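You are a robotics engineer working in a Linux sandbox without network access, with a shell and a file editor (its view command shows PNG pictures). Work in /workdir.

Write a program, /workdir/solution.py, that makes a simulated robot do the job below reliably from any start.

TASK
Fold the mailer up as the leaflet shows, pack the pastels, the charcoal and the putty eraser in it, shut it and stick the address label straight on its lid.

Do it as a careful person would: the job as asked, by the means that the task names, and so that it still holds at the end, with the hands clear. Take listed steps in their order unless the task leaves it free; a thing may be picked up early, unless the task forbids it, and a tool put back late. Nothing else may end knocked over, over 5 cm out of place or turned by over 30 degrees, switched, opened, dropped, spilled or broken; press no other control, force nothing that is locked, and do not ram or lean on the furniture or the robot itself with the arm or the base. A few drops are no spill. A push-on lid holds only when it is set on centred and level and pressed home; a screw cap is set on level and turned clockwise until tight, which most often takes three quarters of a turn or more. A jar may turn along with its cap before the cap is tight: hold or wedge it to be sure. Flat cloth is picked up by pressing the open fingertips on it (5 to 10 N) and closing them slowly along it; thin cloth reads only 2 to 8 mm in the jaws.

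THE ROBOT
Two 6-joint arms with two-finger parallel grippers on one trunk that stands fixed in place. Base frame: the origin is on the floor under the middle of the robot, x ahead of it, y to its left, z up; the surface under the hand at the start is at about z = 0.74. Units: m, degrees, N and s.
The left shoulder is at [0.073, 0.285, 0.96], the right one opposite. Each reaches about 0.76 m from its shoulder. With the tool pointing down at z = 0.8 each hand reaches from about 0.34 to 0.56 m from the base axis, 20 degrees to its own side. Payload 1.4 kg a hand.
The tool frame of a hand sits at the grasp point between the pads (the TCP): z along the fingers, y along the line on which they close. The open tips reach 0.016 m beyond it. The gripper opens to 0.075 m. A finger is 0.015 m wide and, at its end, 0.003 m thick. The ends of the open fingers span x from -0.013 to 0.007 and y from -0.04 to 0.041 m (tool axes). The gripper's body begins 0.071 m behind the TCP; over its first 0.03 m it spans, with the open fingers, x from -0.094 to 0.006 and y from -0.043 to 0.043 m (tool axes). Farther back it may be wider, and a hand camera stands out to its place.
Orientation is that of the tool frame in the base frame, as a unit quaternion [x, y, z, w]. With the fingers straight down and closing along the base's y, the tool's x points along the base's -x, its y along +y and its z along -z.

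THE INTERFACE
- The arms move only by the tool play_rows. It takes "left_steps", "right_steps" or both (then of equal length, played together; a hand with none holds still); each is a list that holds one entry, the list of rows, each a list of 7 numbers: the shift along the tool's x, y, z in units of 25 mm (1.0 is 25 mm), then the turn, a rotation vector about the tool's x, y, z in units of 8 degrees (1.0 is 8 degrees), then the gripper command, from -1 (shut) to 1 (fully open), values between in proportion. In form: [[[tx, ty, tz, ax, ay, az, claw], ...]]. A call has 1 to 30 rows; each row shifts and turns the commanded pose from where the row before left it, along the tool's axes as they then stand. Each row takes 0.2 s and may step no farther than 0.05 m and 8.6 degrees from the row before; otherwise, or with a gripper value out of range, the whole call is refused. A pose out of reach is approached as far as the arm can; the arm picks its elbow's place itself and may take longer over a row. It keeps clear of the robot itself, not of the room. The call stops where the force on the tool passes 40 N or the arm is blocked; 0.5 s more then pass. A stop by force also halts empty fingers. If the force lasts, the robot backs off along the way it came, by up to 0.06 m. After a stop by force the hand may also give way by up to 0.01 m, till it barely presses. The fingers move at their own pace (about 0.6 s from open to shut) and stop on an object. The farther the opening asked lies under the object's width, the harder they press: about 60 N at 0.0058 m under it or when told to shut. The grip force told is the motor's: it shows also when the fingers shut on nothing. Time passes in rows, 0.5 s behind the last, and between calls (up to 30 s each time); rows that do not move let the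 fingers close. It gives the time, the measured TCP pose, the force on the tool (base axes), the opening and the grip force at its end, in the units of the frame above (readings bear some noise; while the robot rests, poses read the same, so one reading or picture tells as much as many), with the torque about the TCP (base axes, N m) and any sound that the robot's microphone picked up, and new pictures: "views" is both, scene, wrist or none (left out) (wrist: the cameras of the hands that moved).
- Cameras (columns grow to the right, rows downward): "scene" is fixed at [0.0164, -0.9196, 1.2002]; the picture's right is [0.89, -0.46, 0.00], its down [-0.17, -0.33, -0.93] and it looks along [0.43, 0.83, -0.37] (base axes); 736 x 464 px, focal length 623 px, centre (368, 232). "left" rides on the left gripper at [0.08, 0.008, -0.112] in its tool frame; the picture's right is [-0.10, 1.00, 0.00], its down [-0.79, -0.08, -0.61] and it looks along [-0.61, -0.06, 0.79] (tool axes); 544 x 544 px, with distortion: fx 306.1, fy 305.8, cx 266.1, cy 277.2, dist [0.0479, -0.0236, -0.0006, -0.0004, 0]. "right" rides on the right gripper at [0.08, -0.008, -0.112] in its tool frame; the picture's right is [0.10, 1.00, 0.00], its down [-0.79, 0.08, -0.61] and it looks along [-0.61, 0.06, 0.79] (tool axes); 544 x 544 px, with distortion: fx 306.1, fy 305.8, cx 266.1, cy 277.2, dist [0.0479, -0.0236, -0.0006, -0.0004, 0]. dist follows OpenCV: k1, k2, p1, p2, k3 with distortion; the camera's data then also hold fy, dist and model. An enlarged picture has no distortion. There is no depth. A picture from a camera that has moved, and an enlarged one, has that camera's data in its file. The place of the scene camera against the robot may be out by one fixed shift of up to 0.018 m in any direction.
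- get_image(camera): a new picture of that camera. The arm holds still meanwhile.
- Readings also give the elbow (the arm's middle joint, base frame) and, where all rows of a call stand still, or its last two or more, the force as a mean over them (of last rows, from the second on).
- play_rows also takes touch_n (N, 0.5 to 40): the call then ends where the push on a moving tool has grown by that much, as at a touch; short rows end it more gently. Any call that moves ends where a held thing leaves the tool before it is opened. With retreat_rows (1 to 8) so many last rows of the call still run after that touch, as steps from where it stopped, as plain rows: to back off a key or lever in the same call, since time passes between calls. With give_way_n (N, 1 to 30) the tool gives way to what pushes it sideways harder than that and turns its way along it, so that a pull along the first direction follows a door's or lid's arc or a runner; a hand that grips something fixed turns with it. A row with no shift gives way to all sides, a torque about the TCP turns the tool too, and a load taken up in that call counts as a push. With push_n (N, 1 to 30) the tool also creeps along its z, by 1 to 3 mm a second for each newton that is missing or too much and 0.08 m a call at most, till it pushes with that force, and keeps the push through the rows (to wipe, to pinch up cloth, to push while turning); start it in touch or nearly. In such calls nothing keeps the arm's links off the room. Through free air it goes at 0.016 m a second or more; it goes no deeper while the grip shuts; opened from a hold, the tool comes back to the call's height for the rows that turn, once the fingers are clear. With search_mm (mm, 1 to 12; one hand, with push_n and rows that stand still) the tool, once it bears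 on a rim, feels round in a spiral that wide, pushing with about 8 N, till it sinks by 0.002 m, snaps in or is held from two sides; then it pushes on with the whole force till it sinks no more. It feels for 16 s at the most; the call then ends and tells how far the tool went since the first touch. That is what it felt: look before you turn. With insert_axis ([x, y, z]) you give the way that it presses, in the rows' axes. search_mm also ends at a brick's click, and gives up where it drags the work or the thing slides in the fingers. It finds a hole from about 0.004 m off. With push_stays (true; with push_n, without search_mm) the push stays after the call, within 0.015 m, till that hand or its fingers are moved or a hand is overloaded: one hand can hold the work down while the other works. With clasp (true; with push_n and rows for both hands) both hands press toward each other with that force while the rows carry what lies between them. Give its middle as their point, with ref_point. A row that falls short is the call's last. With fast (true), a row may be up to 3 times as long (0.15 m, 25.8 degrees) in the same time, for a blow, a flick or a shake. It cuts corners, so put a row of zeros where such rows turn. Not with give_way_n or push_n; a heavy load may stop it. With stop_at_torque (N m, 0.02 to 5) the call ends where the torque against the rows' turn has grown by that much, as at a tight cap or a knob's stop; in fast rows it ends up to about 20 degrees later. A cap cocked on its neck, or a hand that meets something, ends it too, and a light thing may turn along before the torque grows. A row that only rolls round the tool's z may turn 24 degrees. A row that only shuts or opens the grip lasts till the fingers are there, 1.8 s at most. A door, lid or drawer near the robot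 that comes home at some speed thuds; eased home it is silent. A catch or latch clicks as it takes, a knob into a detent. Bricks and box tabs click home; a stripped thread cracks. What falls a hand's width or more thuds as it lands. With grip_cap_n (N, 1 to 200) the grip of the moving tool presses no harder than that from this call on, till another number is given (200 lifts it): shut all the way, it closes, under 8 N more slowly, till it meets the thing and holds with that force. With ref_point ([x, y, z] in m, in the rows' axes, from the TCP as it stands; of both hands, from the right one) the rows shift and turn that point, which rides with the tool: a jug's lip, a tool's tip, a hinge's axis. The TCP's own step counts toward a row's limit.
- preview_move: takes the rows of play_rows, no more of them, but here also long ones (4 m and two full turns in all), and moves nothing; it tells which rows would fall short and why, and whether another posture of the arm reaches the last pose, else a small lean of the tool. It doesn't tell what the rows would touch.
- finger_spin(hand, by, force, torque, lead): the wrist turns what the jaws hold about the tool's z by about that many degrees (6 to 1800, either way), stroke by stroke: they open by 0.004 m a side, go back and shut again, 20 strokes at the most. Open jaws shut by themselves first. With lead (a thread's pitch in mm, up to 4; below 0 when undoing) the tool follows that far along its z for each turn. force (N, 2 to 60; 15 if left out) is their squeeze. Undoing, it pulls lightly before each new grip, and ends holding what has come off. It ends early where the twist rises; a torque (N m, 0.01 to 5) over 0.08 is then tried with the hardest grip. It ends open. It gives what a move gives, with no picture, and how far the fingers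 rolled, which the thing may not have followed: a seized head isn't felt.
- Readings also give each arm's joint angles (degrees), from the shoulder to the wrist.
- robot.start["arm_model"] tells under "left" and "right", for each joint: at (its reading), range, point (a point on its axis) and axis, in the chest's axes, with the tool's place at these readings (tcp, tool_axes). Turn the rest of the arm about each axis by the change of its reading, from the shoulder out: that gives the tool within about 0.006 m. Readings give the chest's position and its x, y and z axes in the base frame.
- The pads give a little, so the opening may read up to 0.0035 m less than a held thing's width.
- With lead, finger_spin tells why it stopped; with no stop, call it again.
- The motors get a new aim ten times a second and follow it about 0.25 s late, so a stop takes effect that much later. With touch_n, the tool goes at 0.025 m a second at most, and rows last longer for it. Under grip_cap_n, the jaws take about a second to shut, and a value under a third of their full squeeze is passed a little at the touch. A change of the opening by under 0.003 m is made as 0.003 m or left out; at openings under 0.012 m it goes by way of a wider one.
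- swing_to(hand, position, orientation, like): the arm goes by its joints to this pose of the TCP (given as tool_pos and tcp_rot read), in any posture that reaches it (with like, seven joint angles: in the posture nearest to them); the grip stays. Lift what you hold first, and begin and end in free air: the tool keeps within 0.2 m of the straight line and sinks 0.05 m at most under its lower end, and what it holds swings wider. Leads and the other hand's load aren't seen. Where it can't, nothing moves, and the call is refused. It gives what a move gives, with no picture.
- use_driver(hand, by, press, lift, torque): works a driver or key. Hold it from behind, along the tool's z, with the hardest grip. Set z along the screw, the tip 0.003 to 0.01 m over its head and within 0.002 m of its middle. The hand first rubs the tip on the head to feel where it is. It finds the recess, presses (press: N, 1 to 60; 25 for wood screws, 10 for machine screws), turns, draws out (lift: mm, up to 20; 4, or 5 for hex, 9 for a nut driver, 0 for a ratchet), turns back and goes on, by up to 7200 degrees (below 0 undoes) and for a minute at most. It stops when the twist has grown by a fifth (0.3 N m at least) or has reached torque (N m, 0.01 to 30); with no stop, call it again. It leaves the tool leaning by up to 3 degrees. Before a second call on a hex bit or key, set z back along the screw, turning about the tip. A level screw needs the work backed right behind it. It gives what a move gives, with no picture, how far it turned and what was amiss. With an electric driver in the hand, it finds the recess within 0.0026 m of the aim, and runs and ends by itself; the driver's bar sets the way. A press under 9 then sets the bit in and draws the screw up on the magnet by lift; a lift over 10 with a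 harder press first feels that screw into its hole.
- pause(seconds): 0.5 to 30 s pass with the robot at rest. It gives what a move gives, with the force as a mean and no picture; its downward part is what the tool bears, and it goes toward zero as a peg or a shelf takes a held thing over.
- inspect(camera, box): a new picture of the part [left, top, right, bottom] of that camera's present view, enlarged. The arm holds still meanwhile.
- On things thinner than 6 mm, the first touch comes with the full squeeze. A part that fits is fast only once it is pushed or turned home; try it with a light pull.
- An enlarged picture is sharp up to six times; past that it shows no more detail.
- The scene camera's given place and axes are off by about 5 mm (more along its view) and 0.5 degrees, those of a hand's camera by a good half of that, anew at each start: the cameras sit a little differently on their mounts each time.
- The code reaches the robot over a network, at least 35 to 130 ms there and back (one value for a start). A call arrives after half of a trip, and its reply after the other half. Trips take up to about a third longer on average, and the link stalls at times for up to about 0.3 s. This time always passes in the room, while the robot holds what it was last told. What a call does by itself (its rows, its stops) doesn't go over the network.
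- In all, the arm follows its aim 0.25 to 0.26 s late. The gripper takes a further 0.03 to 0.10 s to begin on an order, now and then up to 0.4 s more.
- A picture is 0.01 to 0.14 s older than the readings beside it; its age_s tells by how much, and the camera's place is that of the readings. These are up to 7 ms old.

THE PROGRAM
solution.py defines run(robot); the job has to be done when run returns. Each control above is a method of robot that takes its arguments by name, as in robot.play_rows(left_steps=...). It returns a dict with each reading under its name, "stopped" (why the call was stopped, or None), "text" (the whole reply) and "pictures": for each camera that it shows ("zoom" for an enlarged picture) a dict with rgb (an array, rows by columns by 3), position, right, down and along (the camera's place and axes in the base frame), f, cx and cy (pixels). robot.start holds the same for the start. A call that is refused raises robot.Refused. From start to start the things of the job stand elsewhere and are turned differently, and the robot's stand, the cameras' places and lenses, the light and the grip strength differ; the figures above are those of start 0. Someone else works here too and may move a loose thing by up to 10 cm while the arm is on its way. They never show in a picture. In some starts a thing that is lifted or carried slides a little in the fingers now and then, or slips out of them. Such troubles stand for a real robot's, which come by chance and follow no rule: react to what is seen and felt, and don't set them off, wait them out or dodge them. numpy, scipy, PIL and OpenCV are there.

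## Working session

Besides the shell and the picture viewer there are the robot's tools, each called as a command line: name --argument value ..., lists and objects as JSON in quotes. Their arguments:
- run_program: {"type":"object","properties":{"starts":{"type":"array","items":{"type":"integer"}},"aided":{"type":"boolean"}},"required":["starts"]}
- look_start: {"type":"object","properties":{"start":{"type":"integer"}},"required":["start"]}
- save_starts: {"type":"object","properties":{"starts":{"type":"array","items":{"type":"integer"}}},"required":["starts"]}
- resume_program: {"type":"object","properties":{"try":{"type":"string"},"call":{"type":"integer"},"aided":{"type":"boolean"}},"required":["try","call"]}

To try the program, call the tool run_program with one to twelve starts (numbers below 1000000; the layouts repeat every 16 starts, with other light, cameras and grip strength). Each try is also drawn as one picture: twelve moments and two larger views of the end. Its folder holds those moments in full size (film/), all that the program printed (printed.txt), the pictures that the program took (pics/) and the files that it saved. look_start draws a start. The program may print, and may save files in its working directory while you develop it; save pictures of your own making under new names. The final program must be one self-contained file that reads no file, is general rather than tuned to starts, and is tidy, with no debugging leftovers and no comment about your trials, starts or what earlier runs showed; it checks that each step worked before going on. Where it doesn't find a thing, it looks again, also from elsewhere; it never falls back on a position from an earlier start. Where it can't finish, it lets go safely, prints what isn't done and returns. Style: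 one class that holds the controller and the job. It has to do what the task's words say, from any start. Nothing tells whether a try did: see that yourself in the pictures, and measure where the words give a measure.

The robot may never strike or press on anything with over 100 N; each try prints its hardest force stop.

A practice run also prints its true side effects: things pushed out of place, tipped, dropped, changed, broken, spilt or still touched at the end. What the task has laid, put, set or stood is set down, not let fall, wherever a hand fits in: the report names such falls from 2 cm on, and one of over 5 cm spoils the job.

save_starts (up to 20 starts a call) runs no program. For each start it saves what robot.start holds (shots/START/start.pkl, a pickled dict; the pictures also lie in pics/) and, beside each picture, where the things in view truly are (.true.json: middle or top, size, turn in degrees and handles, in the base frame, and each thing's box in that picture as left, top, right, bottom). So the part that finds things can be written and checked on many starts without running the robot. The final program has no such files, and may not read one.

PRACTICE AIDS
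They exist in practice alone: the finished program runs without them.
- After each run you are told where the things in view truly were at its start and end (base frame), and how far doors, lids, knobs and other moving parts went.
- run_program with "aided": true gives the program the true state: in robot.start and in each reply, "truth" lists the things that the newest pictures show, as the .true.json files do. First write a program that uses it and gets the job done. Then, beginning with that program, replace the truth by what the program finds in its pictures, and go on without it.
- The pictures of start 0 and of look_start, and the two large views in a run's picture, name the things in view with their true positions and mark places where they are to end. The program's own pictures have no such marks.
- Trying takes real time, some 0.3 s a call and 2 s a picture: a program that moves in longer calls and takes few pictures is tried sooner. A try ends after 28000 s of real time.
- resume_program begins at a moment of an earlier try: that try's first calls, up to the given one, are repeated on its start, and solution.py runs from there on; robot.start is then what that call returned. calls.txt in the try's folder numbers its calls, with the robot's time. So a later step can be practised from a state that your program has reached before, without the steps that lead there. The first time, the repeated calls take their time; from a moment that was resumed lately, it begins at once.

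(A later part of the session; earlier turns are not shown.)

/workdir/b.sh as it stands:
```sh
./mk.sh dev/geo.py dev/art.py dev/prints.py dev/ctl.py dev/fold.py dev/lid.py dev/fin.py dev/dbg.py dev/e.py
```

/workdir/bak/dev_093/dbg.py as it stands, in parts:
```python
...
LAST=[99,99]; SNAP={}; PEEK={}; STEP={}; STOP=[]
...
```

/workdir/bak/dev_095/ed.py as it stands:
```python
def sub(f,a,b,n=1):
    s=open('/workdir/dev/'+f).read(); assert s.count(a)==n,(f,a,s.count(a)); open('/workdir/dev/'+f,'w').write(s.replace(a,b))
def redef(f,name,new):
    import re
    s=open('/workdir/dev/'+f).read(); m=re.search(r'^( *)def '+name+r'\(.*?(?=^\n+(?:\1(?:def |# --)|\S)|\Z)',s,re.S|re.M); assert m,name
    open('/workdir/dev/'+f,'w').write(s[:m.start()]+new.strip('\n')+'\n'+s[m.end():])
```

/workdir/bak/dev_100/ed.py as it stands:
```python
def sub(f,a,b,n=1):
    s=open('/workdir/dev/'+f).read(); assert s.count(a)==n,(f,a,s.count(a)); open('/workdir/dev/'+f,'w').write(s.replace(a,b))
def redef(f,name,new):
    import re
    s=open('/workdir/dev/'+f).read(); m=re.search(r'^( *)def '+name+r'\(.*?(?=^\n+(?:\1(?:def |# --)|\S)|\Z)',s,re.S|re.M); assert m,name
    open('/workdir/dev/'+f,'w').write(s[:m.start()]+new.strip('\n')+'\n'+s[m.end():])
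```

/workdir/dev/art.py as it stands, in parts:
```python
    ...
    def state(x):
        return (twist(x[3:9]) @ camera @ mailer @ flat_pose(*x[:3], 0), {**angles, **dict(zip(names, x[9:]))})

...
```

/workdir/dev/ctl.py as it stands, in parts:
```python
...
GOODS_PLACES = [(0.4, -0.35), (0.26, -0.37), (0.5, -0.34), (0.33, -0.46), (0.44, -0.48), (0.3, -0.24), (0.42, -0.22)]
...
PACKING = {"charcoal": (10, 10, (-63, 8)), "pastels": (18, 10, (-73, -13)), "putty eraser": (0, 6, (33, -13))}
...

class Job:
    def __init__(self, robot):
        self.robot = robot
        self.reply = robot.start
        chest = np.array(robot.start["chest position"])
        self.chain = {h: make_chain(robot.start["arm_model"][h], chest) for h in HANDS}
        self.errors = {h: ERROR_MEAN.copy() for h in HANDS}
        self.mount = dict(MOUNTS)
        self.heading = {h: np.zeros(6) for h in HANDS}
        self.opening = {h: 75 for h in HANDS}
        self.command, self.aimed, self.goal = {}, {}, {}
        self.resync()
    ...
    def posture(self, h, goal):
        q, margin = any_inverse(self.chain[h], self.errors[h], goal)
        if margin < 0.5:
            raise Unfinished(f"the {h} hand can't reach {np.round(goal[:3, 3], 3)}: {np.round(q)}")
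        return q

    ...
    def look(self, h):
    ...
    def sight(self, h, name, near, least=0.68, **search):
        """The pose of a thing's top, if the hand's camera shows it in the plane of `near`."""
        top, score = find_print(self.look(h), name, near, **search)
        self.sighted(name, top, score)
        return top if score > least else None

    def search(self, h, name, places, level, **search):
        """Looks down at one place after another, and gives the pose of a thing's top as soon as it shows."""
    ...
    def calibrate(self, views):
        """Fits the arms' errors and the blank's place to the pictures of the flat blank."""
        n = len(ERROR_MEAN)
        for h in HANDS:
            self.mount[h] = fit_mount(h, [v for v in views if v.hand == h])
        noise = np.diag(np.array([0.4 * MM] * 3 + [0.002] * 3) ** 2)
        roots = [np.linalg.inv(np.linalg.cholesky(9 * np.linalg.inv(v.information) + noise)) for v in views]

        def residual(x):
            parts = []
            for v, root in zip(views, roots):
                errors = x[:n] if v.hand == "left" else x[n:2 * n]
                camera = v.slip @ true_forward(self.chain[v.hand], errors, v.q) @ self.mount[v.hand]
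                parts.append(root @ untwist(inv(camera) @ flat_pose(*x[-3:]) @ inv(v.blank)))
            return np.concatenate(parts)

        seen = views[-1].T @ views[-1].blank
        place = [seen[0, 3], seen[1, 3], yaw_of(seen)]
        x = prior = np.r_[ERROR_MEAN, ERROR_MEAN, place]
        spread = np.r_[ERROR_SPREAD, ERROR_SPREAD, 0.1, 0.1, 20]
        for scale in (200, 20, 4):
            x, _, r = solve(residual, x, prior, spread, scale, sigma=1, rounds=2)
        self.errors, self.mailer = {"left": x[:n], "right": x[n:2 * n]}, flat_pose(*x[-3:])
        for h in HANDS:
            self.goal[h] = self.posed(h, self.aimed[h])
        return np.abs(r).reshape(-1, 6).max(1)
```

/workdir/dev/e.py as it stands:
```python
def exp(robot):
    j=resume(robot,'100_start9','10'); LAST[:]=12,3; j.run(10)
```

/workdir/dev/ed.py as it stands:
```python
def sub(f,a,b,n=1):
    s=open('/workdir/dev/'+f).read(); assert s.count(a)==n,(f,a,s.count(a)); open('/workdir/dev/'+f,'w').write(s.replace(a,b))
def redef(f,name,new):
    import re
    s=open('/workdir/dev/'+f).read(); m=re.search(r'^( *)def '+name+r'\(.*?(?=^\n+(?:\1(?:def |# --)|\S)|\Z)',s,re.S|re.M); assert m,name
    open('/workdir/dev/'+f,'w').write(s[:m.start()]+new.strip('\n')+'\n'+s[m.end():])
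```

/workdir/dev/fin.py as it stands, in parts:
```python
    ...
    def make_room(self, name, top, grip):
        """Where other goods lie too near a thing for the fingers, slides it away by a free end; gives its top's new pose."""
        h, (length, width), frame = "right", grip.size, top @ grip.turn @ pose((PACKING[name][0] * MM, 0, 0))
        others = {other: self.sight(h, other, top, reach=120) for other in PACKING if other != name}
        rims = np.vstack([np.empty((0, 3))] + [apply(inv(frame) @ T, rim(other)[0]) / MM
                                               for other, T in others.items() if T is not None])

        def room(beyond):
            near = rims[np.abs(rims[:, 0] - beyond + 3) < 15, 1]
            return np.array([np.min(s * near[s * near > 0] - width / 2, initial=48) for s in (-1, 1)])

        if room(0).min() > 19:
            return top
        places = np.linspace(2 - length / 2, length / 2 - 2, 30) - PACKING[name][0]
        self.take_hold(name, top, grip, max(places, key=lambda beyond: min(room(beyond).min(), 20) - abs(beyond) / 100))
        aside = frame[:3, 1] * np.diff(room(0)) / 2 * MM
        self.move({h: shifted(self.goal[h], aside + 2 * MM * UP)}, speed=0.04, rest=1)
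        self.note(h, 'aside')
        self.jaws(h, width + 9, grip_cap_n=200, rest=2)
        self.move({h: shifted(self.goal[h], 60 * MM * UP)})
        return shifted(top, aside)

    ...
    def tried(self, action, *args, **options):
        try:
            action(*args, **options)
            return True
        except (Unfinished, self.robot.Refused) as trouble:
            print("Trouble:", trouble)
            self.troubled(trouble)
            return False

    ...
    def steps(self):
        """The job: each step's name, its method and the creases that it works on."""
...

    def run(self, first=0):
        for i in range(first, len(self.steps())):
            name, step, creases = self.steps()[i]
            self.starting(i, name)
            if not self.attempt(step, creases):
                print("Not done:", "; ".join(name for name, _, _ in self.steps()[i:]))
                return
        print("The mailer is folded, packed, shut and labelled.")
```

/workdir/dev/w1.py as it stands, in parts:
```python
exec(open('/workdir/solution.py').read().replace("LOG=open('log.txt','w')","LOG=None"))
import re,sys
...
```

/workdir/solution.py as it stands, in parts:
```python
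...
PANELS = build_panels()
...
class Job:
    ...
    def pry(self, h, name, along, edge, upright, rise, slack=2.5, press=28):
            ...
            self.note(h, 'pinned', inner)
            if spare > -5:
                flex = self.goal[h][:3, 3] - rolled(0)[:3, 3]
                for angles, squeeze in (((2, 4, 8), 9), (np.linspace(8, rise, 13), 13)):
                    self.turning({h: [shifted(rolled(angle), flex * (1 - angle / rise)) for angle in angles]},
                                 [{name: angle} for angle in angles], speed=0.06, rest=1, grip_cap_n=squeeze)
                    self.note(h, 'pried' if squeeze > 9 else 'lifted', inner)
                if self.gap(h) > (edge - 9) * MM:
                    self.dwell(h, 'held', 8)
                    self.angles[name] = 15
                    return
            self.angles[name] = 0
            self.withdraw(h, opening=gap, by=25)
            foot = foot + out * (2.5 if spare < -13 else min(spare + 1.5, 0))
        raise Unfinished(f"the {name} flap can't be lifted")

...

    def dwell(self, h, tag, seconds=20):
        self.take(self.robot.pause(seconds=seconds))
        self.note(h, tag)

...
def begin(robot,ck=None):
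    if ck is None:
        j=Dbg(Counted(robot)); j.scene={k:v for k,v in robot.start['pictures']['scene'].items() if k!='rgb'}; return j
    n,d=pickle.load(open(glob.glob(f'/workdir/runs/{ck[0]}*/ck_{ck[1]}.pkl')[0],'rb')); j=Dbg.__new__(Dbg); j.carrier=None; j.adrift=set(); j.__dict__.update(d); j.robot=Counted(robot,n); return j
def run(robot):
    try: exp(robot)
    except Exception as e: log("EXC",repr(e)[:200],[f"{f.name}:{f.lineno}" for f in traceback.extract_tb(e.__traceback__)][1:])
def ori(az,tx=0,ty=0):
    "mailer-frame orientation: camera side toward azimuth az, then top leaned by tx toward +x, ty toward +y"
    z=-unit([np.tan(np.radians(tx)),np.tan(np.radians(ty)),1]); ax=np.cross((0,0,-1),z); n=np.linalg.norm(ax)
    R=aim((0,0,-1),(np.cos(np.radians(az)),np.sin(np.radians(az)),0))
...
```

```bash
cd /workdir && grep -v "^   #" runs/102_start9/log.txt | sed 's/(the readings.*one//' | cut -c1-240 | head -24
```

```text
===== 10 pack the pastels call 380 t 887.5 09:02:09
382 SIGHT pastels 0.93 448,-334,-87 true 464,-331,757,-86,0
384 SIGHT charcoal 0.39 503,-214,-137 true 442,-1,751,-89,0
385 SIGHT putty eraser 0.35 313,-350,-106 true 325,-344,756,-81,0
388 SIGHT pastels 0.01 463,-346,-96 true 374,-306,757,-86,0
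388 TROUBLE the camera has lost the pastels ['pack:1799', 'put_in:1777', 'take_hold:1734', 'require:707']
394 SEE r 0.79/335 mv 0.7,-0.2,0.3 err -0,-11,0 lid=-24
396 SIGHT pastels 0.91 358,-309,-86 true 374,-306,757,-86,0
398 SIGHT charcoal 0.46 299,-220,96 true 442,-1,751,-89,0
399 SIGHT putty eraser 0.61 313,-346,-84 true 325,-344,756,-81,0
402 SIGHT pastels 0.88 359,-306,-86 true 374,-306,757,-86,0
406 TROUBLE stopped in row 4 (right hand): the force on the tool passed its limit at 42 N  ['pack:1799', 'put_in:1777', 'take_hold:1737', 'feel_down:1725', 'move:825', 'after_halt:838', 'require:707']
414 SEE r 0.78/324 mv -0.1,0.1,0.0 err -0,-11,0 lid=-24
416 SIGHT pastels 0.91 359,-309,-87 true 374,-306,757,-86,0
418 SIGHT charcoal 0.48 298,-218,96 true 442,-1,751,-89,0
419 SIGHT putty eraser 0.62 312,-346,-84 true 324,-344,756,-81,0
422 SIGHT pastels 0.87 360,-307,-87 true 374,-306,757,-86,0
426 TROUBLE stopped in row 4 (right hand): the force on the tool passed its limit at 46 N  ['pack:1799', 'put_in:1777', 'take_hold:1737', 'feel_down:1725', 'move:825', 'after_halt:838', 'require:707']
434 SEE r 0.78/323 mv 0.1,0.0,-0.0 err -0,-11,-0 lid=-24
436 SIGHT pastels 0.91 359,-309,-86 true 374,-306,757,-86,0
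438 SIGHT charcoal 0.47 297,-219,96 true 442,-1,751,-89,0
439 SIGHT putty eraser 0.59 311,-347,-84 true 323,-344,756,-81,0
442 SIGHT pastels 0.87 360,-307,-87 true 374,-306,757,-86,0
446 TROUBLE stopped in row 4 (right hand): the force on the tool passed its limit at 46 N  ['pack:1799', 'put_in:1777', 'take_hold:1737', 'feel_down:1725', 'move:825', 'after_halt:838', 'require:707']
```

```bash
cd /workdir && python3 - <<'E'
exec(open('dev/ed.py').read())
sub('fin.py','''        others = {other: self.sight(h, other, top, reach=120) for other in PACKING if other != name}
''','''        here = np.clip(top[:2, 3], np.min(GOODS_PLACES, 0), np.max(GOODS_PLACES, 0))
        others = {other: self.search(h, other, [here], top[2, 3], least=0.55, reach=120)
                  for other in list(PACKING)[list(PACKING).index(name) + 1:]}
''')
E
./b.sh
```

```text
built
```

resume_program --try "100_start9" --call 380 --aided true

```text
start 9: the program ran to its end; ended at 1016 s after 84 calls; force stops 0; side effects: none; picture: runs/103_start9/film.png
truly, at the start (base frame, m): mailer middle [0.294, 0.007, 0.741], turned -96.0 degrees; pastels middle [0.463, -0.331, 0.757], turned -86.0 degrees; mailer inside top [0.298, 0.006, 0.743], turned -96.0 degrees; charcoal middle [0.388, -0.332, 0.756], turned -92.0 degrees; putty eraser middle [0.325, -0.344, 0.756], turned -81.0 degrees; label middle [0.348, 0.38, 0.815], turned -90.0 degrees; picking board middle [0.398, -0.332, 0.744], turned -89.0 degrees; mailer front wall middle [0.2, 0.016, 0.741], turned to -0.0 degrees (shut 90.0, open 0.0); mailer left outer wall middle [0.307, 0.14, 0.741], turned to -0.0 degrees (shut 90.0, open 0.0); mailer left front ear middle [0.213, 0.137, 0.741], turned to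 -0.0 degrees (shut 90.0, open 0.0); mailer left wall top middle [0.311, 0.179, 0.741], turned to 0.0 degrees (shut 90.0, open 0.0); mailer right inner wall middle [0.272, -0.203, 0.741], turned to 0.0 degrees (shut 90.0, open 0.0); mailer back wall middle [0.388, -0.003, 0.741], turned to -0.0 degrees (shut 90.0, open 0.0); mailer left back ear middle [0.398, 0.118, 0.741], turned to 0.0 degrees (shut 90.0, open 0.0); mailer right wall top middle [0.276, -0.165, 0.741], turned to 0.0 degrees (shut 90.0, open 0.0); mailer left inner wall middle [0.315, 0.217, 0.741], turned to 0.0 degrees (shut 90.0, open 0.0)
truly, at the end (base frame, m): mailer middle [0.405, 0.0, 0.741], turned -89.0 degrees; pastels middle [0.394, 0.02, 0.752], turned -90.0 degrees; mailer inside top [0.409, 0.0, 0.743], turned -89.0 degrees; charcoal middle [0.446, 0.0, 0.751], turned -89.0 degrees; putty eraser middle [0.395, -0.05, 0.751], turned 1.0 degrees; label middle [0.348, 0.38, 0.815], turned -90.0 degrees; mailer lid middle [0.488, 0.001, 0.865], turned to -24.1 degrees (shut 90.0, open 0.0); mailer tuck flap middle [0.526, 0.001, 0.945], turned to -1.1 degrees (shut 90.0, open 0.0); mailer right wall top middle [0.406, -0.096, 0.813], turned to 89.0 degrees (shut 90.0, open 0.0); mailer right lid wing middle [0.489, -0.113, 0.865], turned to 1.3 degrees (shut 90.0, open 0.0); mailer left wall top middle [0.404, 0.095, 0.813], turned to 86.0 degrees (shut 90.0, open 0.0); mailer back wall middle [0.464, 0.0, 0.777], turned to 89.4 degrees (shut 90.0, open 0.0); mailer front wall middle [0.346, -0.001, 0.777], turned to 89.8 degrees (shut 90.0, open 0.0); mailer left lid wing middle [0.487, 0.114, 0.865], turned to -0.4 degrees (shut 90.0, open 0.0); mailer right inner wall middle [0.406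, -0.092, 0.778], turned to 90.4 degrees (shut 90.0, open 0.0); mailer right outer wall middle [0.406, -0.099, 0.777], turned to 89.6 degrees (shut 90.0, open 0.0)
truly, parts that move: mailer front wall turns from 90 (shut) to 0 (open) degrees: -0 at the start, -0 to 89.8 on the way, 89.8 at the end; mailer left outer wall turns from 90 (shut) to 0 (open) degrees: -0 at the start, -0 to 89.6 on the way, 89.6 at the end; mailer left front ear turns from 90 (shut) to 0 (open) degrees: -0 at the start, -0 to 89.5 on the way, 89.5 at the end; mailer left wall top turns from 90 (shut) to 0 (open) degrees: 0 at the start, 0 to 86 on the way, 86 at the end; mailer right inner wall turns from 90 (shut) to 0 (open) degrees: 0 at the start, 0 to 90.4 on the way, 90.4 at the end; mailer back wall turns from 90 (shut) to 0 (open) degrees: -0 at the start, -0 to 89.4 on the way, 89.4 at the end; mailer left back ear turns from 90 (shut) to 0 (open) degrees: 0 at the start, 0 to 0 on the way, 0 at the end; mailer right wall top turns from 90 (shut) to 0 (open) degrees: 0 at the start, 0 to 89 on the way, 89 at the end
Trouble: the camera has lost the pastels
```

```bash
cd /workdir && grep -v "^   #" runs/103_start9/log.txt | sed 's/(the readings.*one//' | cut -c1-200 | head -40
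```

```text
===== 10 pack the pastels call 380 t 887.5 09:04:16
382 SIGHT pastels 0.93 448,-334,-86 true 464,-331,757,-86,0
385 SIGHT putty eraser 0.29 466,-314,95 true 325,-344,756,-81,0
388 SIGHT pastels 0.09 464,-346,-99 true 374,-306,757,-86,0
388 TROUBLE the camera has lost the pastels ['pack:1801', 'put_in:1779', 'take_hold:1734', 'require:707']
394 SEE r 0.80/334 mv 1.0,-0.3,0.3 err -0,-11,0 lid=-24
396 SIGHT pastels 0.90 359,-309,-87 true 374,-306,757,-86,0
399 SIGHT putty eraser 0.93 309,-345,-81 true 325,-344,756,-81,0
402 SIGHT pastels 0.87 360,-307,-86 true 374,-306,757,-86,0
408 gripped r p 302.5,-31.6,8.6 d -0,-1,-1 F 0,3,3 g52 
409 aside r p 301.5,-11.5,9.8 d -0,-2,0 F -1,-4,1 g52 
414 SIGHT pastels 0.86 379,-305,-86 true 395,-305,757,-86,0
421 gripped r p 323.3,-11.9,8.7 d -2,2,1 F 0,3,0 g52 
424 over r p -5.9,-1.7,105.8 d 1,-3,-2 F 5,-6,-2 g52 
430 set r p -4.5,-11.4,4.8 d -3,-1,-3 F -1,1,5 g52 
434 SEE r 0.81/323 mv 0.5,2.1,0.0 err 0,-10,-1 lid=-24
436 SIGHT pastels 0.82 382,21,-90 true 394,20,752,-90,0
436 in mailer -21 -12
===== 11 pack the putty eraser call 436 t 973.8 09:05:24
438 SIGHT putty eraser 0.89 311,-344,-81 true 325,-344,756,-81,0
442 SIGHT putty eraser 0.85 311,-345,-82 true 325,-344,756,-81,0
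449 gripped r p 345.1,-84.1,8.2 d 1,2,1 F -1,0,0 g46 M(0.404,0.0,0.741,-89.0,t0) 
452 over r p 50.2,0.2,104.9 d -0,-4,-1 F 3,-6,-0 g46 
458 set r p 49.6,-12.4,4.5 d -2,-1,-3 F 1,0,4 g46 
462 SEE r 0.81/319 mv -0.2,0.5,0.1 err 0,-10,-1 lid=-24
464 SIGHT putty eraser 0.72 382,-49,1 true 395,-50,751,1,0
464 in mailer 49 -13
===== 12 fold the tuck flap call 464 t 1015.6 09:06:02
EXC SystemError('last') ['exp:2131', 'run:2002', 'starting:2047']
```

```bash
cd /workdir && cat dev/geo.py
```

```text
import re
from functools import partial
from types import SimpleNamespace

import cv2
import numpy as np
from scipy.spatial.transform import Rotation

HANDS = ("left", "right")
OTHER = {"left": "right", "right": "left"}
SIDE = {"left": -1, "right": 1}
TABLE = 0.74
CARD = 0.003
TIP = 0.016
MM = 0.001


# ---------------------------------------------------------------- geometry

def turn(axis, degrees):
    return cv2.Rodrigues(np.array(axis, float) * np.radians(degrees))[0]


def rx(degrees):
    return turn((1, 0, 0), degrees)


def ry(degrees):
    return turn((0, 1, 0), degrees)


def rz(degrees):
    return turn((0, 0, 1), degrees)


def pose(p=(0, 0, 0), R=np.eye(3)):
    T = np.eye(4)
    T[:3, :3], T[:3, 3] = R, p
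    return T


def inv(T):
    return pose(-T[:3, :3].T @ T[:3, 3], T[:3, :3].T)


def apply(T, points):
    return np.asarray(points, float) @ T[:3, :3].T + T[:3, 3]


def twist(v):
    return pose(v[:3], cv2.Rodrigues(np.array(v[3:6], float))[0])


def untwist(T):
    return np.r_[T[:3, 3], Rotation.from_matrix(T[:3, :3]).as_rotvec()]


def unit(v):
    v = np.asarray(v, float)
    return v / (np.linalg.norm(v, axis=-1, keepdims=True) + 1e-12)


def flat_pose(x, y, yaw, z=TABLE):
    return pose((x, y, z), rz(yaw))


def yaw_of(T):
    return np.degrees(np.arctan2(T[1, 0], T[0, 0]))


def down(camera):
    """Tool orientation with the fingers straight down and the camera's side toward that azimuth."""
    return rz(camera) @ np.diag([1.0, -1.0, -1.0])


def aim(along, camera):
    z = unit(along)
    x = unit(np.asarray(camera, float) - z * (z @ camera))
    return np.column_stack([x, np.cross(z, x), z])


def hand_at(point, R, local=(0, 0, TIP)):
    """Tool pose that puts the tool's point `local` on `point`."""
    return pose(np.asarray(point, float) - R @ np.asarray(local, float), R)


def blend(A, B, u):
    w = Rotation.from_matrix(A[:3, :3].T @ B[:3, :3]).as_rotvec()
    return pose(A[:3, 3] + u * (B[:3, 3] - A[:3, 3]), A[:3, :3] @ cv2.Rodrigues(w * u)[0])


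def shifted(T, by):
    return pose(T[:3, 3] + by, T[:3, :3])


def inside(polygon, points):
    a, b = polygon, np.roll(polygon, -1, 0)
    x, y = points[:, :1], points[:, 1:2]
    crossing = (b[:, 0] - a[:, 0]) * (y - a[:, 1]) / (b[:, 1] - a[:, 1] + 1e-12) + a[:, 0]
    return (((a[:, 1] > y) != (b[:, 1] > y)) & (x < crossing)).sum(1) % 2 == 1


def outline(polygon, step):
    """Points along an anticlockwise polygon, with their outward normals."""
    points, normals = [], []
    for a, b in zip(polygon, np.roll(polygon, -1, 0)):
        length, along = np.linalg.norm(b - a), unit(b - a)
        n = int(round((length - 2 * MM) / step))
        for i in range(n):
            points.append(a + along * (MM + (length - 2 * MM) * (i + 0.5) / n))
            normals.append((along[1], -along[0]))
    return np.array(points), np.array(normals)


# ---------------------------------------------------------------- the mailer
# Its frame lies on the table under the middle of its floor: y toward the lid,
# x to the right as seen from the front wall. A crease angle is 0 when flat.

def build_panels():
    def mirrored(half):
        return half + [(-x, y) for x, y in half[::-1]]

    ear = [(95, 61.5), (145.5, 61.5), (149.1, 65), (149.1, 111.6), (123.5, 125.6), (95, 127.3)]
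    wing = [(87.1, 131.5), (97, 133.5), (107, 137.3), (117, 143.8), (127, 152.6), (137.8, 165.2),
            (148.2, 180.2), (148.2, 215.7), (87.1, 237)]
    inner = [(176, -56), (244, -53.2), (244, -42), (245, -41), (245, -21), (244, -20)]
    parts = {
        "base": (None, (0, 0), (1, 0), mirrored([(98.3, -59), (98.3, 59)])),
        "front": ("base", (0, -59), (-1, 0),
                  mirrored([(0, -118), (8, -121.3), (11.2, -129.3), (95, -129.3), (95, -59)])[:-1]),
        "back": ("base", (0, 59), (1, 0), mirrored([(95, 59), (95, 129), (87.3, 129), (87.3, 130.1)])),
        "lid": ("back", (0, 130.1), (1, 0), mirrored([(87.3, 130.1), (87.3, 244.3)])),
        "tuck": ("lid", (0, 244.3), (1, 0),
                 mirrored([(82.2, 244.3), (82.1, 287), (79.6, 297.2), (73.2, 304.4), (66, 307.7), (58, 308.4)])),
    }
    for side, tag in ((1, "R"), (-1, "L")):
        for name, parent, x, shape in (
                ("fear", "front", 95, [(x, -y) for x, y in ear]),
                ("bear", "back", 95, ear),
                ("outer", "base", 98.3, [(98.3, -60.2), (169.3, -60.2), (169.3, 60.2), (98.3, 60.2)]),
                ("top", "outer" + tag, 169.3, [(169.3, -56.2), (176, -56), (176, 56), (169.3, 56.2)]),
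                ("inner", "top" + tag, 176, inner + [(x, -y) for x, y in inner[::-1]]),
                ("wing", "lid", 87.1, wing)):
            parts[name + tag] = (parent, (side * x, 0), (0, -side), [(side * u, v) for u, v in shape])
    panels = {}
    for name, (parent, pivot, axis, shape) in parts.items():
        shape = np.array(shape, float) * MM
        if cv2.contourArea(shape.astype("f4"), oriented=True) < 0:
            shape = shape[::-1]
        on_crease = shape[np.abs((shape - np.array(pivot) * MM) @ (axis[1], axis[0])) < MM / 10] @ axis
        panels[name] = SimpleNamespace(parent=parent, shape=shape, axis=np.array([*axis, 0.0]),
                                       stiffness=0.058 * np.ptp(on_crease) if parent else 0,
                                       pivot=np.array([pivot[0] * MM, pivot[1] * MM, CARD / 2]))
    return panels


PANELS = build_panels()
SLOTS = [np.array([(sx * x, sy * y) for x, y in ((89, 18.7), (93.6, 18.7), (93.6, 42.9), (89, 42.9))][::-sx * sy]) * MM
         for sx in (1, -1) for sy in (1, -1)]


def panel_poses(angles):
    poses = {"base": np.eye(4)}
    for name, panel in PANELS.items():
        if panel.parent:
            R = turn(panel.axis, angles.get(name, 0.0))
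            poses[name] = poses[panel.parent] @ pose(panel.pivot - R @ panel.pivot, R)
    return poses


def crease_moment(name, angle, rest=0.0):
    """What it takes (N m) to bend a crease from where it rests to this angle."""
    give = angle - rest
    return PANELS[name].stiffness * np.sign(give) * min(abs(give), max(20, abs(angle) / 2))


def grip_on(panel, point, along, camera):
    """A pinch on a panel's faces: the fingertips' place (mm), their way and the camera's side, on the flat blank."""
    return SimpleNamespace(panel=panel, pose=pose((point[0] * MM, point[1] * MM, CARD / 2),
                                                  aim((*along, 0), (*camera, 0))))


def blank_edges():
    """Points on the rim of the flat blank and of its slots, with tangents and outward directions."""
    points, normals = [], []
    for panel in PANELS.values():
        p, n = outline(panel.shape, 5 * MM)
        free = ~np.any([inside(other.shape, p + n * d * MM) for other in PANELS.values() for d in (0.5, 5)], 0)
        points.append(p[free])
        normals.append(n[free])
    for slot in SLOTS:
        p, n = outline(slot, 2.5 * MM)
        points.append(p)
        normals.append(n)
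    p, n = np.vstack(points), np.vstack(normals)
    zero = np.zeros(len(p))
    return np.c_[p, zero + CARD], np.c_[-n[:, 1], n[:, 0], zero], np.c_[n, zero]


BLANK = blank_edges()


# ---------------------------------------------------------------- the hand

MOUNTS = {hand: pose((0.0795, 0.0072 * s, -0.1125), Rotation.from_matrix(np.transpose(
    [(-0.098 * s, 0.995, 0), (-0.787, -0.0775 * s, -0.612), (-0.609, -0.06 * s, 0.791)])).as_matrix())
    for hand, s in (("left", 1), ("right", -1))}
FINGER_HULLS = [np.array(hull) * MM for hull in (
    [(7, 0, 16), (7, 2, 16), (-7.5, 0, 16), (7, 6, -13), (-35, 0, -25), (7, 0, -30)],
    [(7, 6, -13), (7, 0, -13), (-35, 0, -25), (7, 26, -62), (7, 27, -82), (7, 0, -82), (-92, 0, -62), (-92, 25, -72)])]
PALM_HULL = np.array([(x, y, z) for x in (7, -70) for y in (-47, 47) for z in (-74, -125)]) * MM
WRIST_HULLS = [np.array([(x, y, z) for x in xs for y in (-w, w) for z in zs]) * MM
               for xs, w, zs in (((-80, -10), 35, (-125, -205)), ((-10, 104), 20, (-107, -139)))]
BALL = unit([(x, y, z) for x in (-1, 0, 1) for y in (-1, 0, 1) for z in (-1, 0, 1)]) * 50 * MM


def hand_hulls(gap):
    return [(hull + (0, gap / 2, 0)) * (1, s, 1) for hull in FINGER_HULLS for s in (1, -1)] + [PALM_HULL]


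def finger_ribs():
    """Points along the edges of the shut fingers' lower half."""
    ribs = [[(7, 2, 16), (7, 6, -13), (7, 16, -42)], [(-7.5, 2, 16), (-20, 5, -13), (-48, 12, -42)],
            [(-7.5, 0, 16), (-27, 0, -13), (-52, 0, -42)]]
    points = np.vstack([np.linspace(a, b, 20) for rib in ribs for a, b in zip(rib, rib[1:])])
    return np.vstack([points, points * (1, -1, 1)]) * MM - (0, 0, TIP)


RIBS = finger_ribs()


def finger_edges(gap):
    """Points on the fingers' outline as the hand's camera sees it, with tangents and outward directions."""
    runs = [((7, 2.15, 8), (7, 4.95, -8), (0, 1, 0), 6), ((7, 8.15, -20), (7, 20.6, -50), (0, 1, 0), 6),
            ((4.3, 0.9, 15.5), (4.3, 1.1, 15.5), (0, 0, 1), 3)]
    if gap > 0.05:
        runs.append(((-12.9, 0, 8), (-35.2, 0, -25), (-1, 0, 0), 6))
    rows = [np.array([(a + u * np.subtract(b, a)) * MM + (0, gap / 2, 0), unit(np.subtract(b, a)), out]) * (1, s, 1)
            for s in (1, -1) for a, b, out, n in runs for u in np.linspace(0, 1, n)]
    return tuple(np.transpose(rows, (1, 0, 2)))


# ---------------------------------------------------------------- pictures

def make_view(picture):
    """A picture without distortion and colour cast, with the channels that the finders use."""
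    K = np.array([[picture["f"], 0, picture["cx"]], [0, picture.get("fy", picture["f"]), picture["cy"]], [0, 0, 1.0]])
    rgb = np.array(picture["rgb"])
    valid = np.full(rgb.shape[:2], 255, "u1")
    if "dist" in picture:
        rgb, valid = (cv2.undistort(im, K, np.array(picture["dist"], float)) for im in (rgb, valid))
    valid = cv2.erode((valid > 250).astype("u1"), np.ones((5, 5), "u1"), borderValue=0)
    soft = cv2.GaussianBlur(rgb.astype("f4"), (0, 0), 1.5).reshape(-1, 3)
    pale = soft[(np.ptp(soft, axis=1) < 0.3 * soft.max(1)) & (soft.max(1) > 25)]
    pale = pale[pale[:, 1] >= np.median(pale[:, 1])] if len(pale) > 100 else np.ones((1, 3))
    colour = (rgb / np.median(pale / pale[:, 1:2], 0)).astype("f4")
    chroma = colour[..., 1:].mean(2) - colour[..., 0]
    teal = cv2.GaussianBlur(chroma, (0, 0), 1) / (cv2.GaussianBlur(colour[..., 1], (0, 0), 1) + 12)
    axes = Rotation.from_matrix(np.column_stack([picture[k] for k in ("right", "down", "along")]))
    return SimpleNamespace(K=K, colour=colour, chroma=chroma, teal=teal, grey=colour.mean(2), valid=valid,
                           T=pose(picture["position"], axes.as_matrix()))


def project(view, points):
    return points[:, :2] / np.maximum(points[:, 2:], 1e-3) * view.K[[0, 1], [0, 1]] + view.K[:2, 2]


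def sample(image, pixels):
    pixels = np.asarray(pixels, "f4")
    if not len(pixels):
        return np.zeros(pixels.shape[:-1] + image.shape[2:], "f4")
    u, v = (pixels[..., i].reshape(len(pixels), -1) for i in (0, 1))
    return cv2.remap(image.astype("f4"), u, v, cv2.INTER_LINEAR).reshape(pixels.shape[:-1] + image.shape[2:])


def hide(view, hulls, margin):
    """Marks what these convex bodies (camera frame) cover as not to be used."""
    mask = np.zeros_like(view.valid)
    for hull in hulls:
        hull = hull[hull[:, 2] > 0.015]
        if len(hull) > 2:
            cv2.fillConvexPoly(mask, cv2.convexHull(project(view, hull).astype("i4")), 1)
    view.valid = view.valid & (1 - cv2.dilate(mask, np.ones((2 * margin + 1,) * 2, "u1")))


def edge_pixels(view, T, edges):
    """Pixels of 3-D edge points (T: their frame in the camera's) and the outward normals there."""
    points, tangents, outward = edges
    pixels = project(view, apply(T, points))
    along = project(view, apply(T, points + MM * tangents)) - pixels
    normals = unit(np.c_[along[:, 1], -along[:, 0]])
    side = ((project(view, apply(T, points + MM * outward)) - pixels) * normals).sum(1)
    return pixels, normals * np.where(side < 0, -1, 1)[:, None]


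def find_steps(image, pixels, normals, reach, sign):
    """Offset along each normal to the best rise (sign 1), fall (-1) or either (0), and its strength."""
    k = np.arange(-reach - 2, reach + 2.01, 0.5)
    line = pixels[:, None] + k[None, :, None] * normals[:, None]
    across = np.c_[-normals[:, 1], normals[:, 0]][:, None]
    profile = sum(sample(image, line + o * across) for o in (-1.2, 0, 1.2)) / 3
    kernel = np.array([[-1, -2, -2.5, -1.7, 0, 1.7, 2.5, 2, 1]], "f4") / 7.2
    slope, k = cv2.filter2D(profile, -1, kernel)[:, 3:-3], k[3:-3]
    slope = slope * sign if sign else np.abs(slope)
    mid = slope[:, 1:-1]
    score = np.where((mid >= slope[:, :-2]) & (mid >= slope[:, 2:]), mid * np.exp(-0.5 * (k[1:-1] / reach) ** 2), 0)
    i, rows = score.argmax(1) + 1, np.arange(len(pixels))
    a, b, c = slope[rows, i - 1], slope[rows, i], slope[rows, i + 1]
    return k[i] + np.clip(0.25 * (a - c) / (a - 2 * b + c - 1e-9), -0.25, 0.25), np.where(score.max(1) > 0, b, 0)


def solve(residual, x, prior, spread, scale, sigma=None, rounds=3):
    """Robust least squares with a Gaussian prior; returns the values, their information and the residuals."""
    for _ in range(rounds):
        r = residual(x)
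        J = np.column_stack([(residual(x + d) - r) / 1e-3 for d in np.diag(spread * 1e-3)])
        w = 1 / (1 + (r / scale) ** 2) ** 2 / (sigma or 0.6 * scale) ** 2
        H = J.T @ (J * w[:, None]) + np.eye(len(x))
        x = x - spread * np.linalg.solve(H, J.T @ (w * r) + (x - prior) / spread)
    return x, H / np.outer(spread, spread), residual(x)


def table_map(view, z, xs, ys):
    """Pixels of a grid of places at height z."""
    gx, gy = np.meshgrid(xs, ys)
    points = apply(inv(view.T), np.stack([gx, gy, np.full_like(gx, z)], -1).reshape(-1, 3))
    pixels = project(view, points)
    pixels[points[:, 2] < 0.02] = -9
    return pixels.reshape(*gx.shape, 2)


def find_blank(view):
    """Rough place of the flat blank, and the share of it that the picture confirms."""
    cell = 4 * MM
    xs, ys = np.arange(-0.2, 1.0, cell), np.arange(-0.65, 0.7, cell)
    pixels = table_map(view, TABLE + CARD, xs, ys)
    votes = (np.where(sample(view.teal, pixels) > 0.25, 1, -1) * (sample(view.valid, pixels) > 0.9)).astype("f4")
    found = []
    for yaw in range(-165, -14, 3):
        stencil = np.zeros((170, 170), "u1")
        for panel in PANELS.values():
            corners = panel.shape @ rz(yaw)[:2, :2].T / cell + 85
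            cv2.fillPoly(stencil, [np.round(corners * 16).astype("i4")], 1, shift=4)
        _, best, _, (i, j) = cv2.minMaxLoc(cv2.matchTemplate(votes, stencil.astype("f4"), cv2.TM_CCORR))
        found.append((best / stencil.sum(), xs[i + 85], ys[j + 85], yaw))
    share, x, y, yaw = max(found)
    return flat_pose(x, y, yaw), share


def fit_blank(view, mailer):
    """The flat blank's pose in the camera's frame, its information, and the share of its rim that fits."""
    T0, x = inv(view.T) @ mailer, np.zeros(6)
    spread = np.array([0.02] * 3 + [0.06] * 3)
    for reach in (25, 18, 12, 8, 5, 3, 2, 2):
        T = twist(x) @ T0
        pixels, normals = edge_pixels(view, T, BLANK)
        shown = (apply(T, BLANK[0])[:, 2] > 0.03) & (sample(view.valid, pixels) > 0.99)
        offset, strength = find_steps(view.chroma, pixels, normals, reach, -1)
        goal = pixels + (offset[:, None] + 0.3) * normals
        use = shown & (strength > 5) & (sample(view.valid, goal) > 0.99) & (sample(view.teal, goal - 3 * normals) > 0.2)
        if use.sum() < 60:
            return T, None, 0.0
        x, H, r = solve(lambda x: ((project(view, apply(twist(x) @ T0, BLANK[0][use])) - goal[use]) * normals[use]).sum(1),
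                        x, np.zeros(6), spread, reach * (0.4 if reach > 4 else 0.3))
    return twist(x) @ T0, H, (np.abs(r) < 1).sum() / shown.sum()


def fit_mount(hand, views):
    """Where the camera sits on the hand, from the outline of the fingers in its pictures."""
    x, spread = np.zeros(6), np.array([1.6 * MM, 1.6 * MM, 3 * MM, 0.004, 0.004, 0.004])
    for reach in (10, 6, 3, 2):
        marks = []
        for view in views:
            edges = finger_edges(view.gap)
            pixels, normals = edge_pixels(view, inv(MOUNTS[hand] @ twist(x)), edges)
            offset, strength = find_steps(view.grey, pixels, normals, reach, 1)
            use = strength > 6
            marks.append((edges[0][use], (pixels + offset[:, None] * normals)[use], normals[use]))
        points, goal, normals = (np.vstack(part) for part in zip(*marks))
        x = solve(lambda x: ((project(views[0], apply(inv(MOUNTS[hand] @ twist(x)), points)) - goal) * normals).sum(1),
                  x, np.zeros(6), spread, reach * 0.4)[0]
    return MOUNTS[hand] @ twist(x)


# ---------------------------------------------------------------- the arms

JOINTS = [0, 1, 3, 4, 5, 6]
# An arm's errors: joint offsets, sag per N m of weight (joints 2 to 4), shift and tilt of its foot, shift of its hand.
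ERROR_MEAN = np.r_[np.zeros(6), 0, 0.3, 0.38, np.zeros(9)]
ERROR_SPREAD = np.r_[0.8, 0.8, 1.5, 2.5, 2.5, 2.5, 0.04, 0.08, 0.2, [4 * MM] * 3, [0.005] * 3, [0.7 * MM] * 3]
PLAY = np.array([0.11, 0.05, 0, 0, 0.05, 0.05])
STIFFNESS = np.array([250, 300, 300, 18, 13, 11])


def make_chain(model, chest):
    axes = unit(np.array(model["axis"])[JOINTS])
    cross = [np.cross(np.eye(3), a) for a in axes]
    return SimpleNamespace(at=np.array(model["at"])[JOINTS], limits=np.array(model["range"])[JOINTS], axes=axes,
                           points=np.array(model["point"])[JOINTS] + chest, cross=[(K, K @ K) for K in cross],
                           tool=pose(model["tcp"] + chest, Rotation.from_matrix(np.transpose(model["tool_axes"])).as_matrix()))


def forward(chain, q):
    """The tool's pose, and a point on each joint's axis with that axis."""
    R, t, points, axes = np.eye(3), np.zeros(3), [], []
    for angle, point, axis, (K, KK) in zip(np.radians(q - chain.at), chain.points, chain.axes, chain.cross):
        points.append(R @ point + t)
        axes.append(R @ axis)
        R = R + R @ (np.sin(angle) * K + (1 - np.cos(angle)) * KK)
        t = points[-1] - R @ point
    return pose(t, R) @ chain.tool, np.array(points), np.array(axes)


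def true_forward(chain, errors, q):
    T, P, A = forward(chain, q)
    masses = np.array([0.9, 0.46, 0.4, 0.7, 1.3])
    places = np.array([(P[2] + P[3]) / 2, (P[3] + P[4]) / 2, P[5], apply(T, (-0.04, 0, -0.1)), (P[1] + P[2]) / 2])
    bent = q + errors[:6]
    for j, part in ((1, slice(0, 5)), (2, slice(0, 4)), (3, slice(1, 4))):
        arm = masses[part] @ (places[part] - P[j])
        bent[j] -= errors[5 + j] * 9.81 * (A[j, 0] * arm[1] - A[j, 1] * arm[0])
    foot = pose(chain.points[0])
    return foot @ twist(errors[9:15]) @ inv(foot) @ forward(chain, bent)[0] @ pose(errors[15:18])


def any_inverse(chain, errors, goal):
    """As `inverse`, from postures that point the arm at the goal."""
    reach = goal[:3, 3] - 0.2 * goal[:3, 2] - chain.points[0]
    swing = chain.axes[0, 2] * np.degrees(np.arctan2(reach[1], reach[0]))
    for roll in (0, -90, 90):
        q, margin = inverse(chain, errors, goal, (swing, 20, 95, 60, 90, roll))
        if margin > 0:
            break
    return q, margin


def inverse(chain, errors, goal, q):
    """Joint readings that bring the hand to `goal`, and how many degrees they stay within the joints' ends."""
    q = np.array(q, float)
    for _ in range(25):
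        T = true_forward(chain, errors, q)
        miss = np.r_[goal[:3, 3] - T[:3, 3], 0.2 * cv2.Rodrigues(goal[:3, :3] @ T[:3, :3].T)[0].ravel()]
        if np.linalg.norm(miss) < 5e-5:
            return q, min((q - chain.limits[:, 0]).min(), (chain.limits[:, 1] - q).min())
        T, P, A = forward(chain, q)
        J = np.vstack([np.cross(A, T[:3, 3] - P).T, 0.2 * A.T])
        step = np.degrees(np.linalg.solve(J.T @ J + 1e-5 * np.eye(6), J.T @ miss))
        q += step * min(1, 25 / np.abs(step).max())
        q[2] = max(q[2], 1)
    return q, -99
```

```bash
cd /workdir && cat dev/art.py; which pyflakes vulture; python3 -c "import pyflakes" 
```

```text
# ---------------------------------------------------------------- the folded mailer in a picture

def build_rim():
    """Points on every panel's outline: their panel, place, outward direction, and whether the edge is a cut one."""
    rows = []
    for i, (name, panel) in enumerate(PANELS.items()):
        for shape in [panel.shape] + (SLOTS if name == "base" else []):
            p, n = outline(shape, 4 * MM)
            joined = np.any([inside(other.shape, p + 0.4 * MM * n) for other in PANELS.values() if other is not panel], 0)
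            rows.append(np.c_[np.full(len(p), i), p, n, ~joined])
    rows = np.vstack(rows)
    zero = np.zeros(len(rows))
    return SimpleNamespace(panel=rows[:, 0].astype(int), points=np.c_[rows[:, 1:3], zero + CARD / 2],
                           outward=np.c_[rows[:, 3:5], zero], cut=rows[:, 5] > 0)


RIM = build_rim()


def rim_edges(T, angles):
    """The outline of each panel's face that is turned to the camera; T is the mailer's pose in the camera's frame."""
    poses = T @ np.array(list(panel_poses(angles).values()))
    R, t = poses[RIM.panel, :3, :3], poses[RIM.panel, :3, 3]
    points, outward = np.einsum("nij,nj->ni", R, RIM.points) + t, np.einsum("nij,nj->ni", R, RIM.outward)
    face = -R[:, :, 2] * np.sign((R[:, :, 2] * points).sum(1))[:, None]
    tangents = np.cross(face, outward)
    round_edge = unit(np.cross(tangents, points))
    round_edge *= np.sign((round_edge * outward).sum(1))[:, None]
    return points + CARD / 2 * np.where(RIM.cut[:, None], face, round_edge), tangents, outward, face, poses


def card_depth(poses, view, pixels):
    """How far along the view each pixel's ray meets a panel other than its own."""
    rays = np.c_[(pixels - view.K[:2, 2]) / view.K[[0, 1], [0, 1]], np.ones(len(pixels))]
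    depth = np.full(len(pixels), np.inf)
    for i, (panel, P) in enumerate(zip(PANELS.values(), poses)):
        eye, way = inv(P)[:3, 3], rays @ P[:3, :3]
        t = (CARD / 2 - eye[2]) / (way[:, 2] + 1e-12)
        spots = eye[:2] + t[:, None] * way[:, :2]
        near = np.flatnonzero((t > 0) & (t < depth) & (RIM.panel != i)
                              & (spots > panel.shape.min(0)).all(1) & (spots < panel.shape.max(0)).all(1))
        near = near[inside(panel.shape, spots[near])]
        depth[near] = t[near]
    return depth


def shown_rim(view, T, angles):
    """The rim's pixels and normals, and where on it the card's colour should be seen to end."""
    points, tangents, outward, face, poses = rim_edges(T, angles)
    pixels, normals = edge_pixels(view, np.eye(4), (points, tangents, outward))
    within, beyond = (card_depth(poses, view, pixels + d * normals) for d in (-2, 4))
    cut_width = ((project(view, points - CARD * face) - pixels) * normals).sum(1) * RIM.cut
    broad = ((pixels - project(view, points - 25 * MM * outward)) * normals).sum(1) > 4
    clear = np.minimum(within, beyond) > points[:, 2] - CARD
    framed = (sample(view.valid, pixels - 3 * normals) > 0.99) & (sample(view.valid, pixels + 3 * normals) > 0.99)
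    return pixels, normals, clear & broad & framed & (points[:, 2] > 0.03) & (np.isinf(beyond) | (cut_width > 1.3))


def agreement(view, T, angles, edges=True):
    """How well the picture shows the mailer in this place and shape."""
    stencil = np.zeros(view.votes.shape, "u1")
    for panel, P in zip(PANELS.values(), panel_poses(angles).values()):
        corners = apply(T @ P, np.c_[panel.shape, np.full(len(panel.shape), CARD / 2)])
        corners[:, 2] = np.maximum(corners[:, 2], 0.02)
        cv2.fillPoly(stencil, [np.round(project(view, corners) * 8 - 4).astype("i4")], 1, shift=4)
    score = 4 * view.votes[stencil > 0].sum()
    if edges:
        pixels, normals, shown = shown_rim(view, T, angles)
        teal = [sample(view.teal, pixels[shown] + d * normals[shown]) for d in (-4, 0, 1.5, 3)]
        score += 40 * (np.clip((teal[0] - np.min(teal[1:], 0)) / 0.2, 0, 1) * (teal[0] > 0.2) - 0.4).sum()
    return score


def fit_mailer(view, mailer, angles, doubt, loose):
    """The mailer's place and crease angles, and the share of its rim that the picture shows there.

    `doubt` gives the range to search for each crease that may stand anywhere; the `loose` ones are about known."""
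    view.votes = cv2.resize((np.clip((view.teal - 0.22) * 12, -1, 1) * view.valid).astype("f4"), None, fx=0.5, fy=0.5,
                            interpolation=cv2.INTER_AREA)
    names = list(doubt) + [name for name in loose if name not in doubt]
    camera = inv(view.T)

    def state(x):
        return (twist(x[3:9]) @ camera @ mailer @ flat_pose(*x[:3], 0), {**angles, **dict(zip(names, x[9:]))})

    x = np.r_[np.zeros(9), [angles.get(name, 0.0) for name in names]]
    for step in (32, 16, 8, 4, 2):
        for i, name in enumerate(doubt, 9) if step in (32, 4) else ():
            trials = [np.r_[x[:i], angle, x[i + 1:]] for angle in np.arange(*doubt[name], 3.0)]
            x = max([x] + trials, key=lambda x: agreement(view, *state(x), edges=step < 8))
        sizes = np.r_[MM, MM, 0.3, np.zeros(6), np.full(len(doubt), 0.5), np.zeros(len(names) - len(doubt))]
        ways = np.diag(sizes)[sizes > 0]
        moves = [sign * step * d for d in (*ways, ways[1] + 1.4 * ways[2], ways[1] - 1.4 * ways[2]) for sign in (1, -1)]
        best = agreement(view, *state(x), edges=False)
        for _ in range(6 if step > 2 else 0):
            scores = [agreement(view, *state(x + d), edges=False) for d in moves]
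            if max(scores) < best + 60 * step:
                break
            x, best = x + moves[int(np.argmax(scores))], max(scores)
    prior = x.copy()
    spread = np.r_[0.01, 0.01, 4, [MM] * 3, [0.005] * 3, np.full(len(names), 4.0)]
    for reach in (10, 7, 5, 3, 2, 2):
        pixels, normals, shown = shown_rim(view, *state(x))
        offset, strength = find_steps(view.chroma, pixels, normals, reach, -1)
        goal = pixels + (offset[:, None] + 0.3) * normals
        card = sample(view.teal, goal - 3 * normals)
        use = shown & (strength > 4) & (card > 0.2) & (sample(view.teal, goal + 1.5 * normals) < 0.75 * card)
        if use.sum() < 25:
            return None
        x, H, r = solve(lambda x: ((project(view, rim_edges(*state(x))[0][use]) - goal[use]) * normals[use]).sum(1),
                        x, prior, spread, max(reach * 0.4, 0.8), rounds=2)
    good, due = (np.bincount(k, minlength=len(PANELS)) for k in (RIM.panel[use][np.abs(r) < 1.3], RIM.panel[shown]))
    flaps = [name in doubt and all(other.parent != name for other in PANELS.values()) for name in PANELS]
    share = min([good.sum() / due.sum(), *(0.15 + (good[flaps] + 4) / (due[flaps] + 4))])
    return SimpleNamespace(mailer=mailer @ flat_pose(*x[:3], 0), angles=state(x)[1], share=share,
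                           T=state(x)[0], good=dict(zip(PANELS, good)), shown=dict(zip(PANELS, due)))which: no pyflakes in (/usr/local/sbin:/usr/local/bin:/usr/sbin:/usr/bin:/sbin:/bin)
which: no vulture in (/usr/local/sbin:/usr/local/bin:/usr/sbin:/usr/bin:/sbin:/bin)
Traceback (most recent call last):
  File "<string>", line 1, in <module>
    import pyflakes
ModuleNotFoundError: No module named 'pyflakes'
```

```bash
cd /workdir && cat > dev/final.py <<'E'
"builds the clean solution.py from the dev sources"
import re, ast
src=''.join(open(f'/workdir/dev/{n}.py').read() for n in 'geo art prints ctl fold lid fin'.split())
def sub(a,b):
    global src
    assert src.count(a)==1,(src.count(a),a); src=src.replace(a,b)
src=re.sub(r'(?m)^ *self\.(note|seen|say|sighted|starting|troubled)\(.*\)\n','',src)
sub('''    def dwell(self, h, tag, seconds=20):
''','''    def dwell(self, seconds=20):
        """Holds still while a fold sets."""
''')
src=re.sub(r"self\.dwell\([^,()]+, '\w+'(?:, )?",'self.dwell(',src)
sub('''share=share,
                           T=state(x)[0], good=dict(zip(PANELS, good)), shown=dict(zip(PANELS, due)))''','share=share)')
sub(': {np.round(q)}','')
sub('def run(self, first=0):','def run(self):')
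sub('range(first, len(self.steps()))','range(len(self.steps()))')
src='''"""Folds a flat mailer blank into a box, packs three things in it, shuts it and sticks the address label on its lid.

The hands' cameras first look at the flat blank from many postures, which tells where the soft arms truly are. From then
on a model of the mailer's panels is fitted to the pictures, to guide each fold and to check it. A step that has not had
its effect is taken up again after a new look.
"""
'''+src.rstrip()+'''


def run(robot):
    Job(robot).run()
'''
tree=ast.parse(src)
words=re.findall(r'\w+',src)
for n in ast.walk(tree):
    if isinstance(n,ast.FunctionDef):
        if words.count(n.name)<2 and not n.name.startswith('__'): print('unused def',n.name)
        loads={x.id for x in ast.walk(n) if isinstance(x,ast.Name) and isinstance(x.ctx,ast.Load)}
        stores={x.id for x in ast.walk(n) if isinstance(x,ast.Name) and isinstance(x.ctx,ast.Store)}|{a.arg for a in n.args.args}
        if stores-loads-{'_','self'}: print('unused in',n.name,stores-loads-{'_','self'})
for n in tree.body:
    if isinstance(n,ast.Assign):
        for x in ast.walk(n.targets[0]):
            if isinstance(x,ast.Name) and words.count(x.id)<2: print('unused const',x.id)
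for i,l in enumerate(src.split('\n'),1):
    if len(l)>132: print('long',i,len(l))
open('/workdir/solution.py','w').write(src); print(src.count('\n'),'lines')
E
python3 - <<'E'
exec(open('dev/ed.py').read())
sub('fin.py','except (Unfinished, self.robot.Refused) as trouble','except (Unfinished, self.robot.Refused, np.linalg.LinAlgError) as trouble')
sub('art.py','x, H, r = solve','x, _, r = solve')
sub('ctl.py','''class Job:
    def __init__''','''class Job:
    """The controller of both arms, what is known of the mailer, and the steps of the job."""

    def __init__''')
open('dev/e.py','w').write("def exp(robot):\n    LAST[:]=99,8; begin(robot).run()\n")
E
python3 dev/final.py && python3 -c "import solution" && grep -n "note\|'" solution.py | grep -v '"""\|#\|"' | head; cp -r dev bak/dev_104
```

```text
unused in push_round {'C'}
1965 lines
3:The hands' cameras first look at the flat blank from many postures, which tells where the soft arms truly are. From then
4:on a model of the mailer's panels is fitted to the pictures, to guide each fold and to check it. A step that has not had
```

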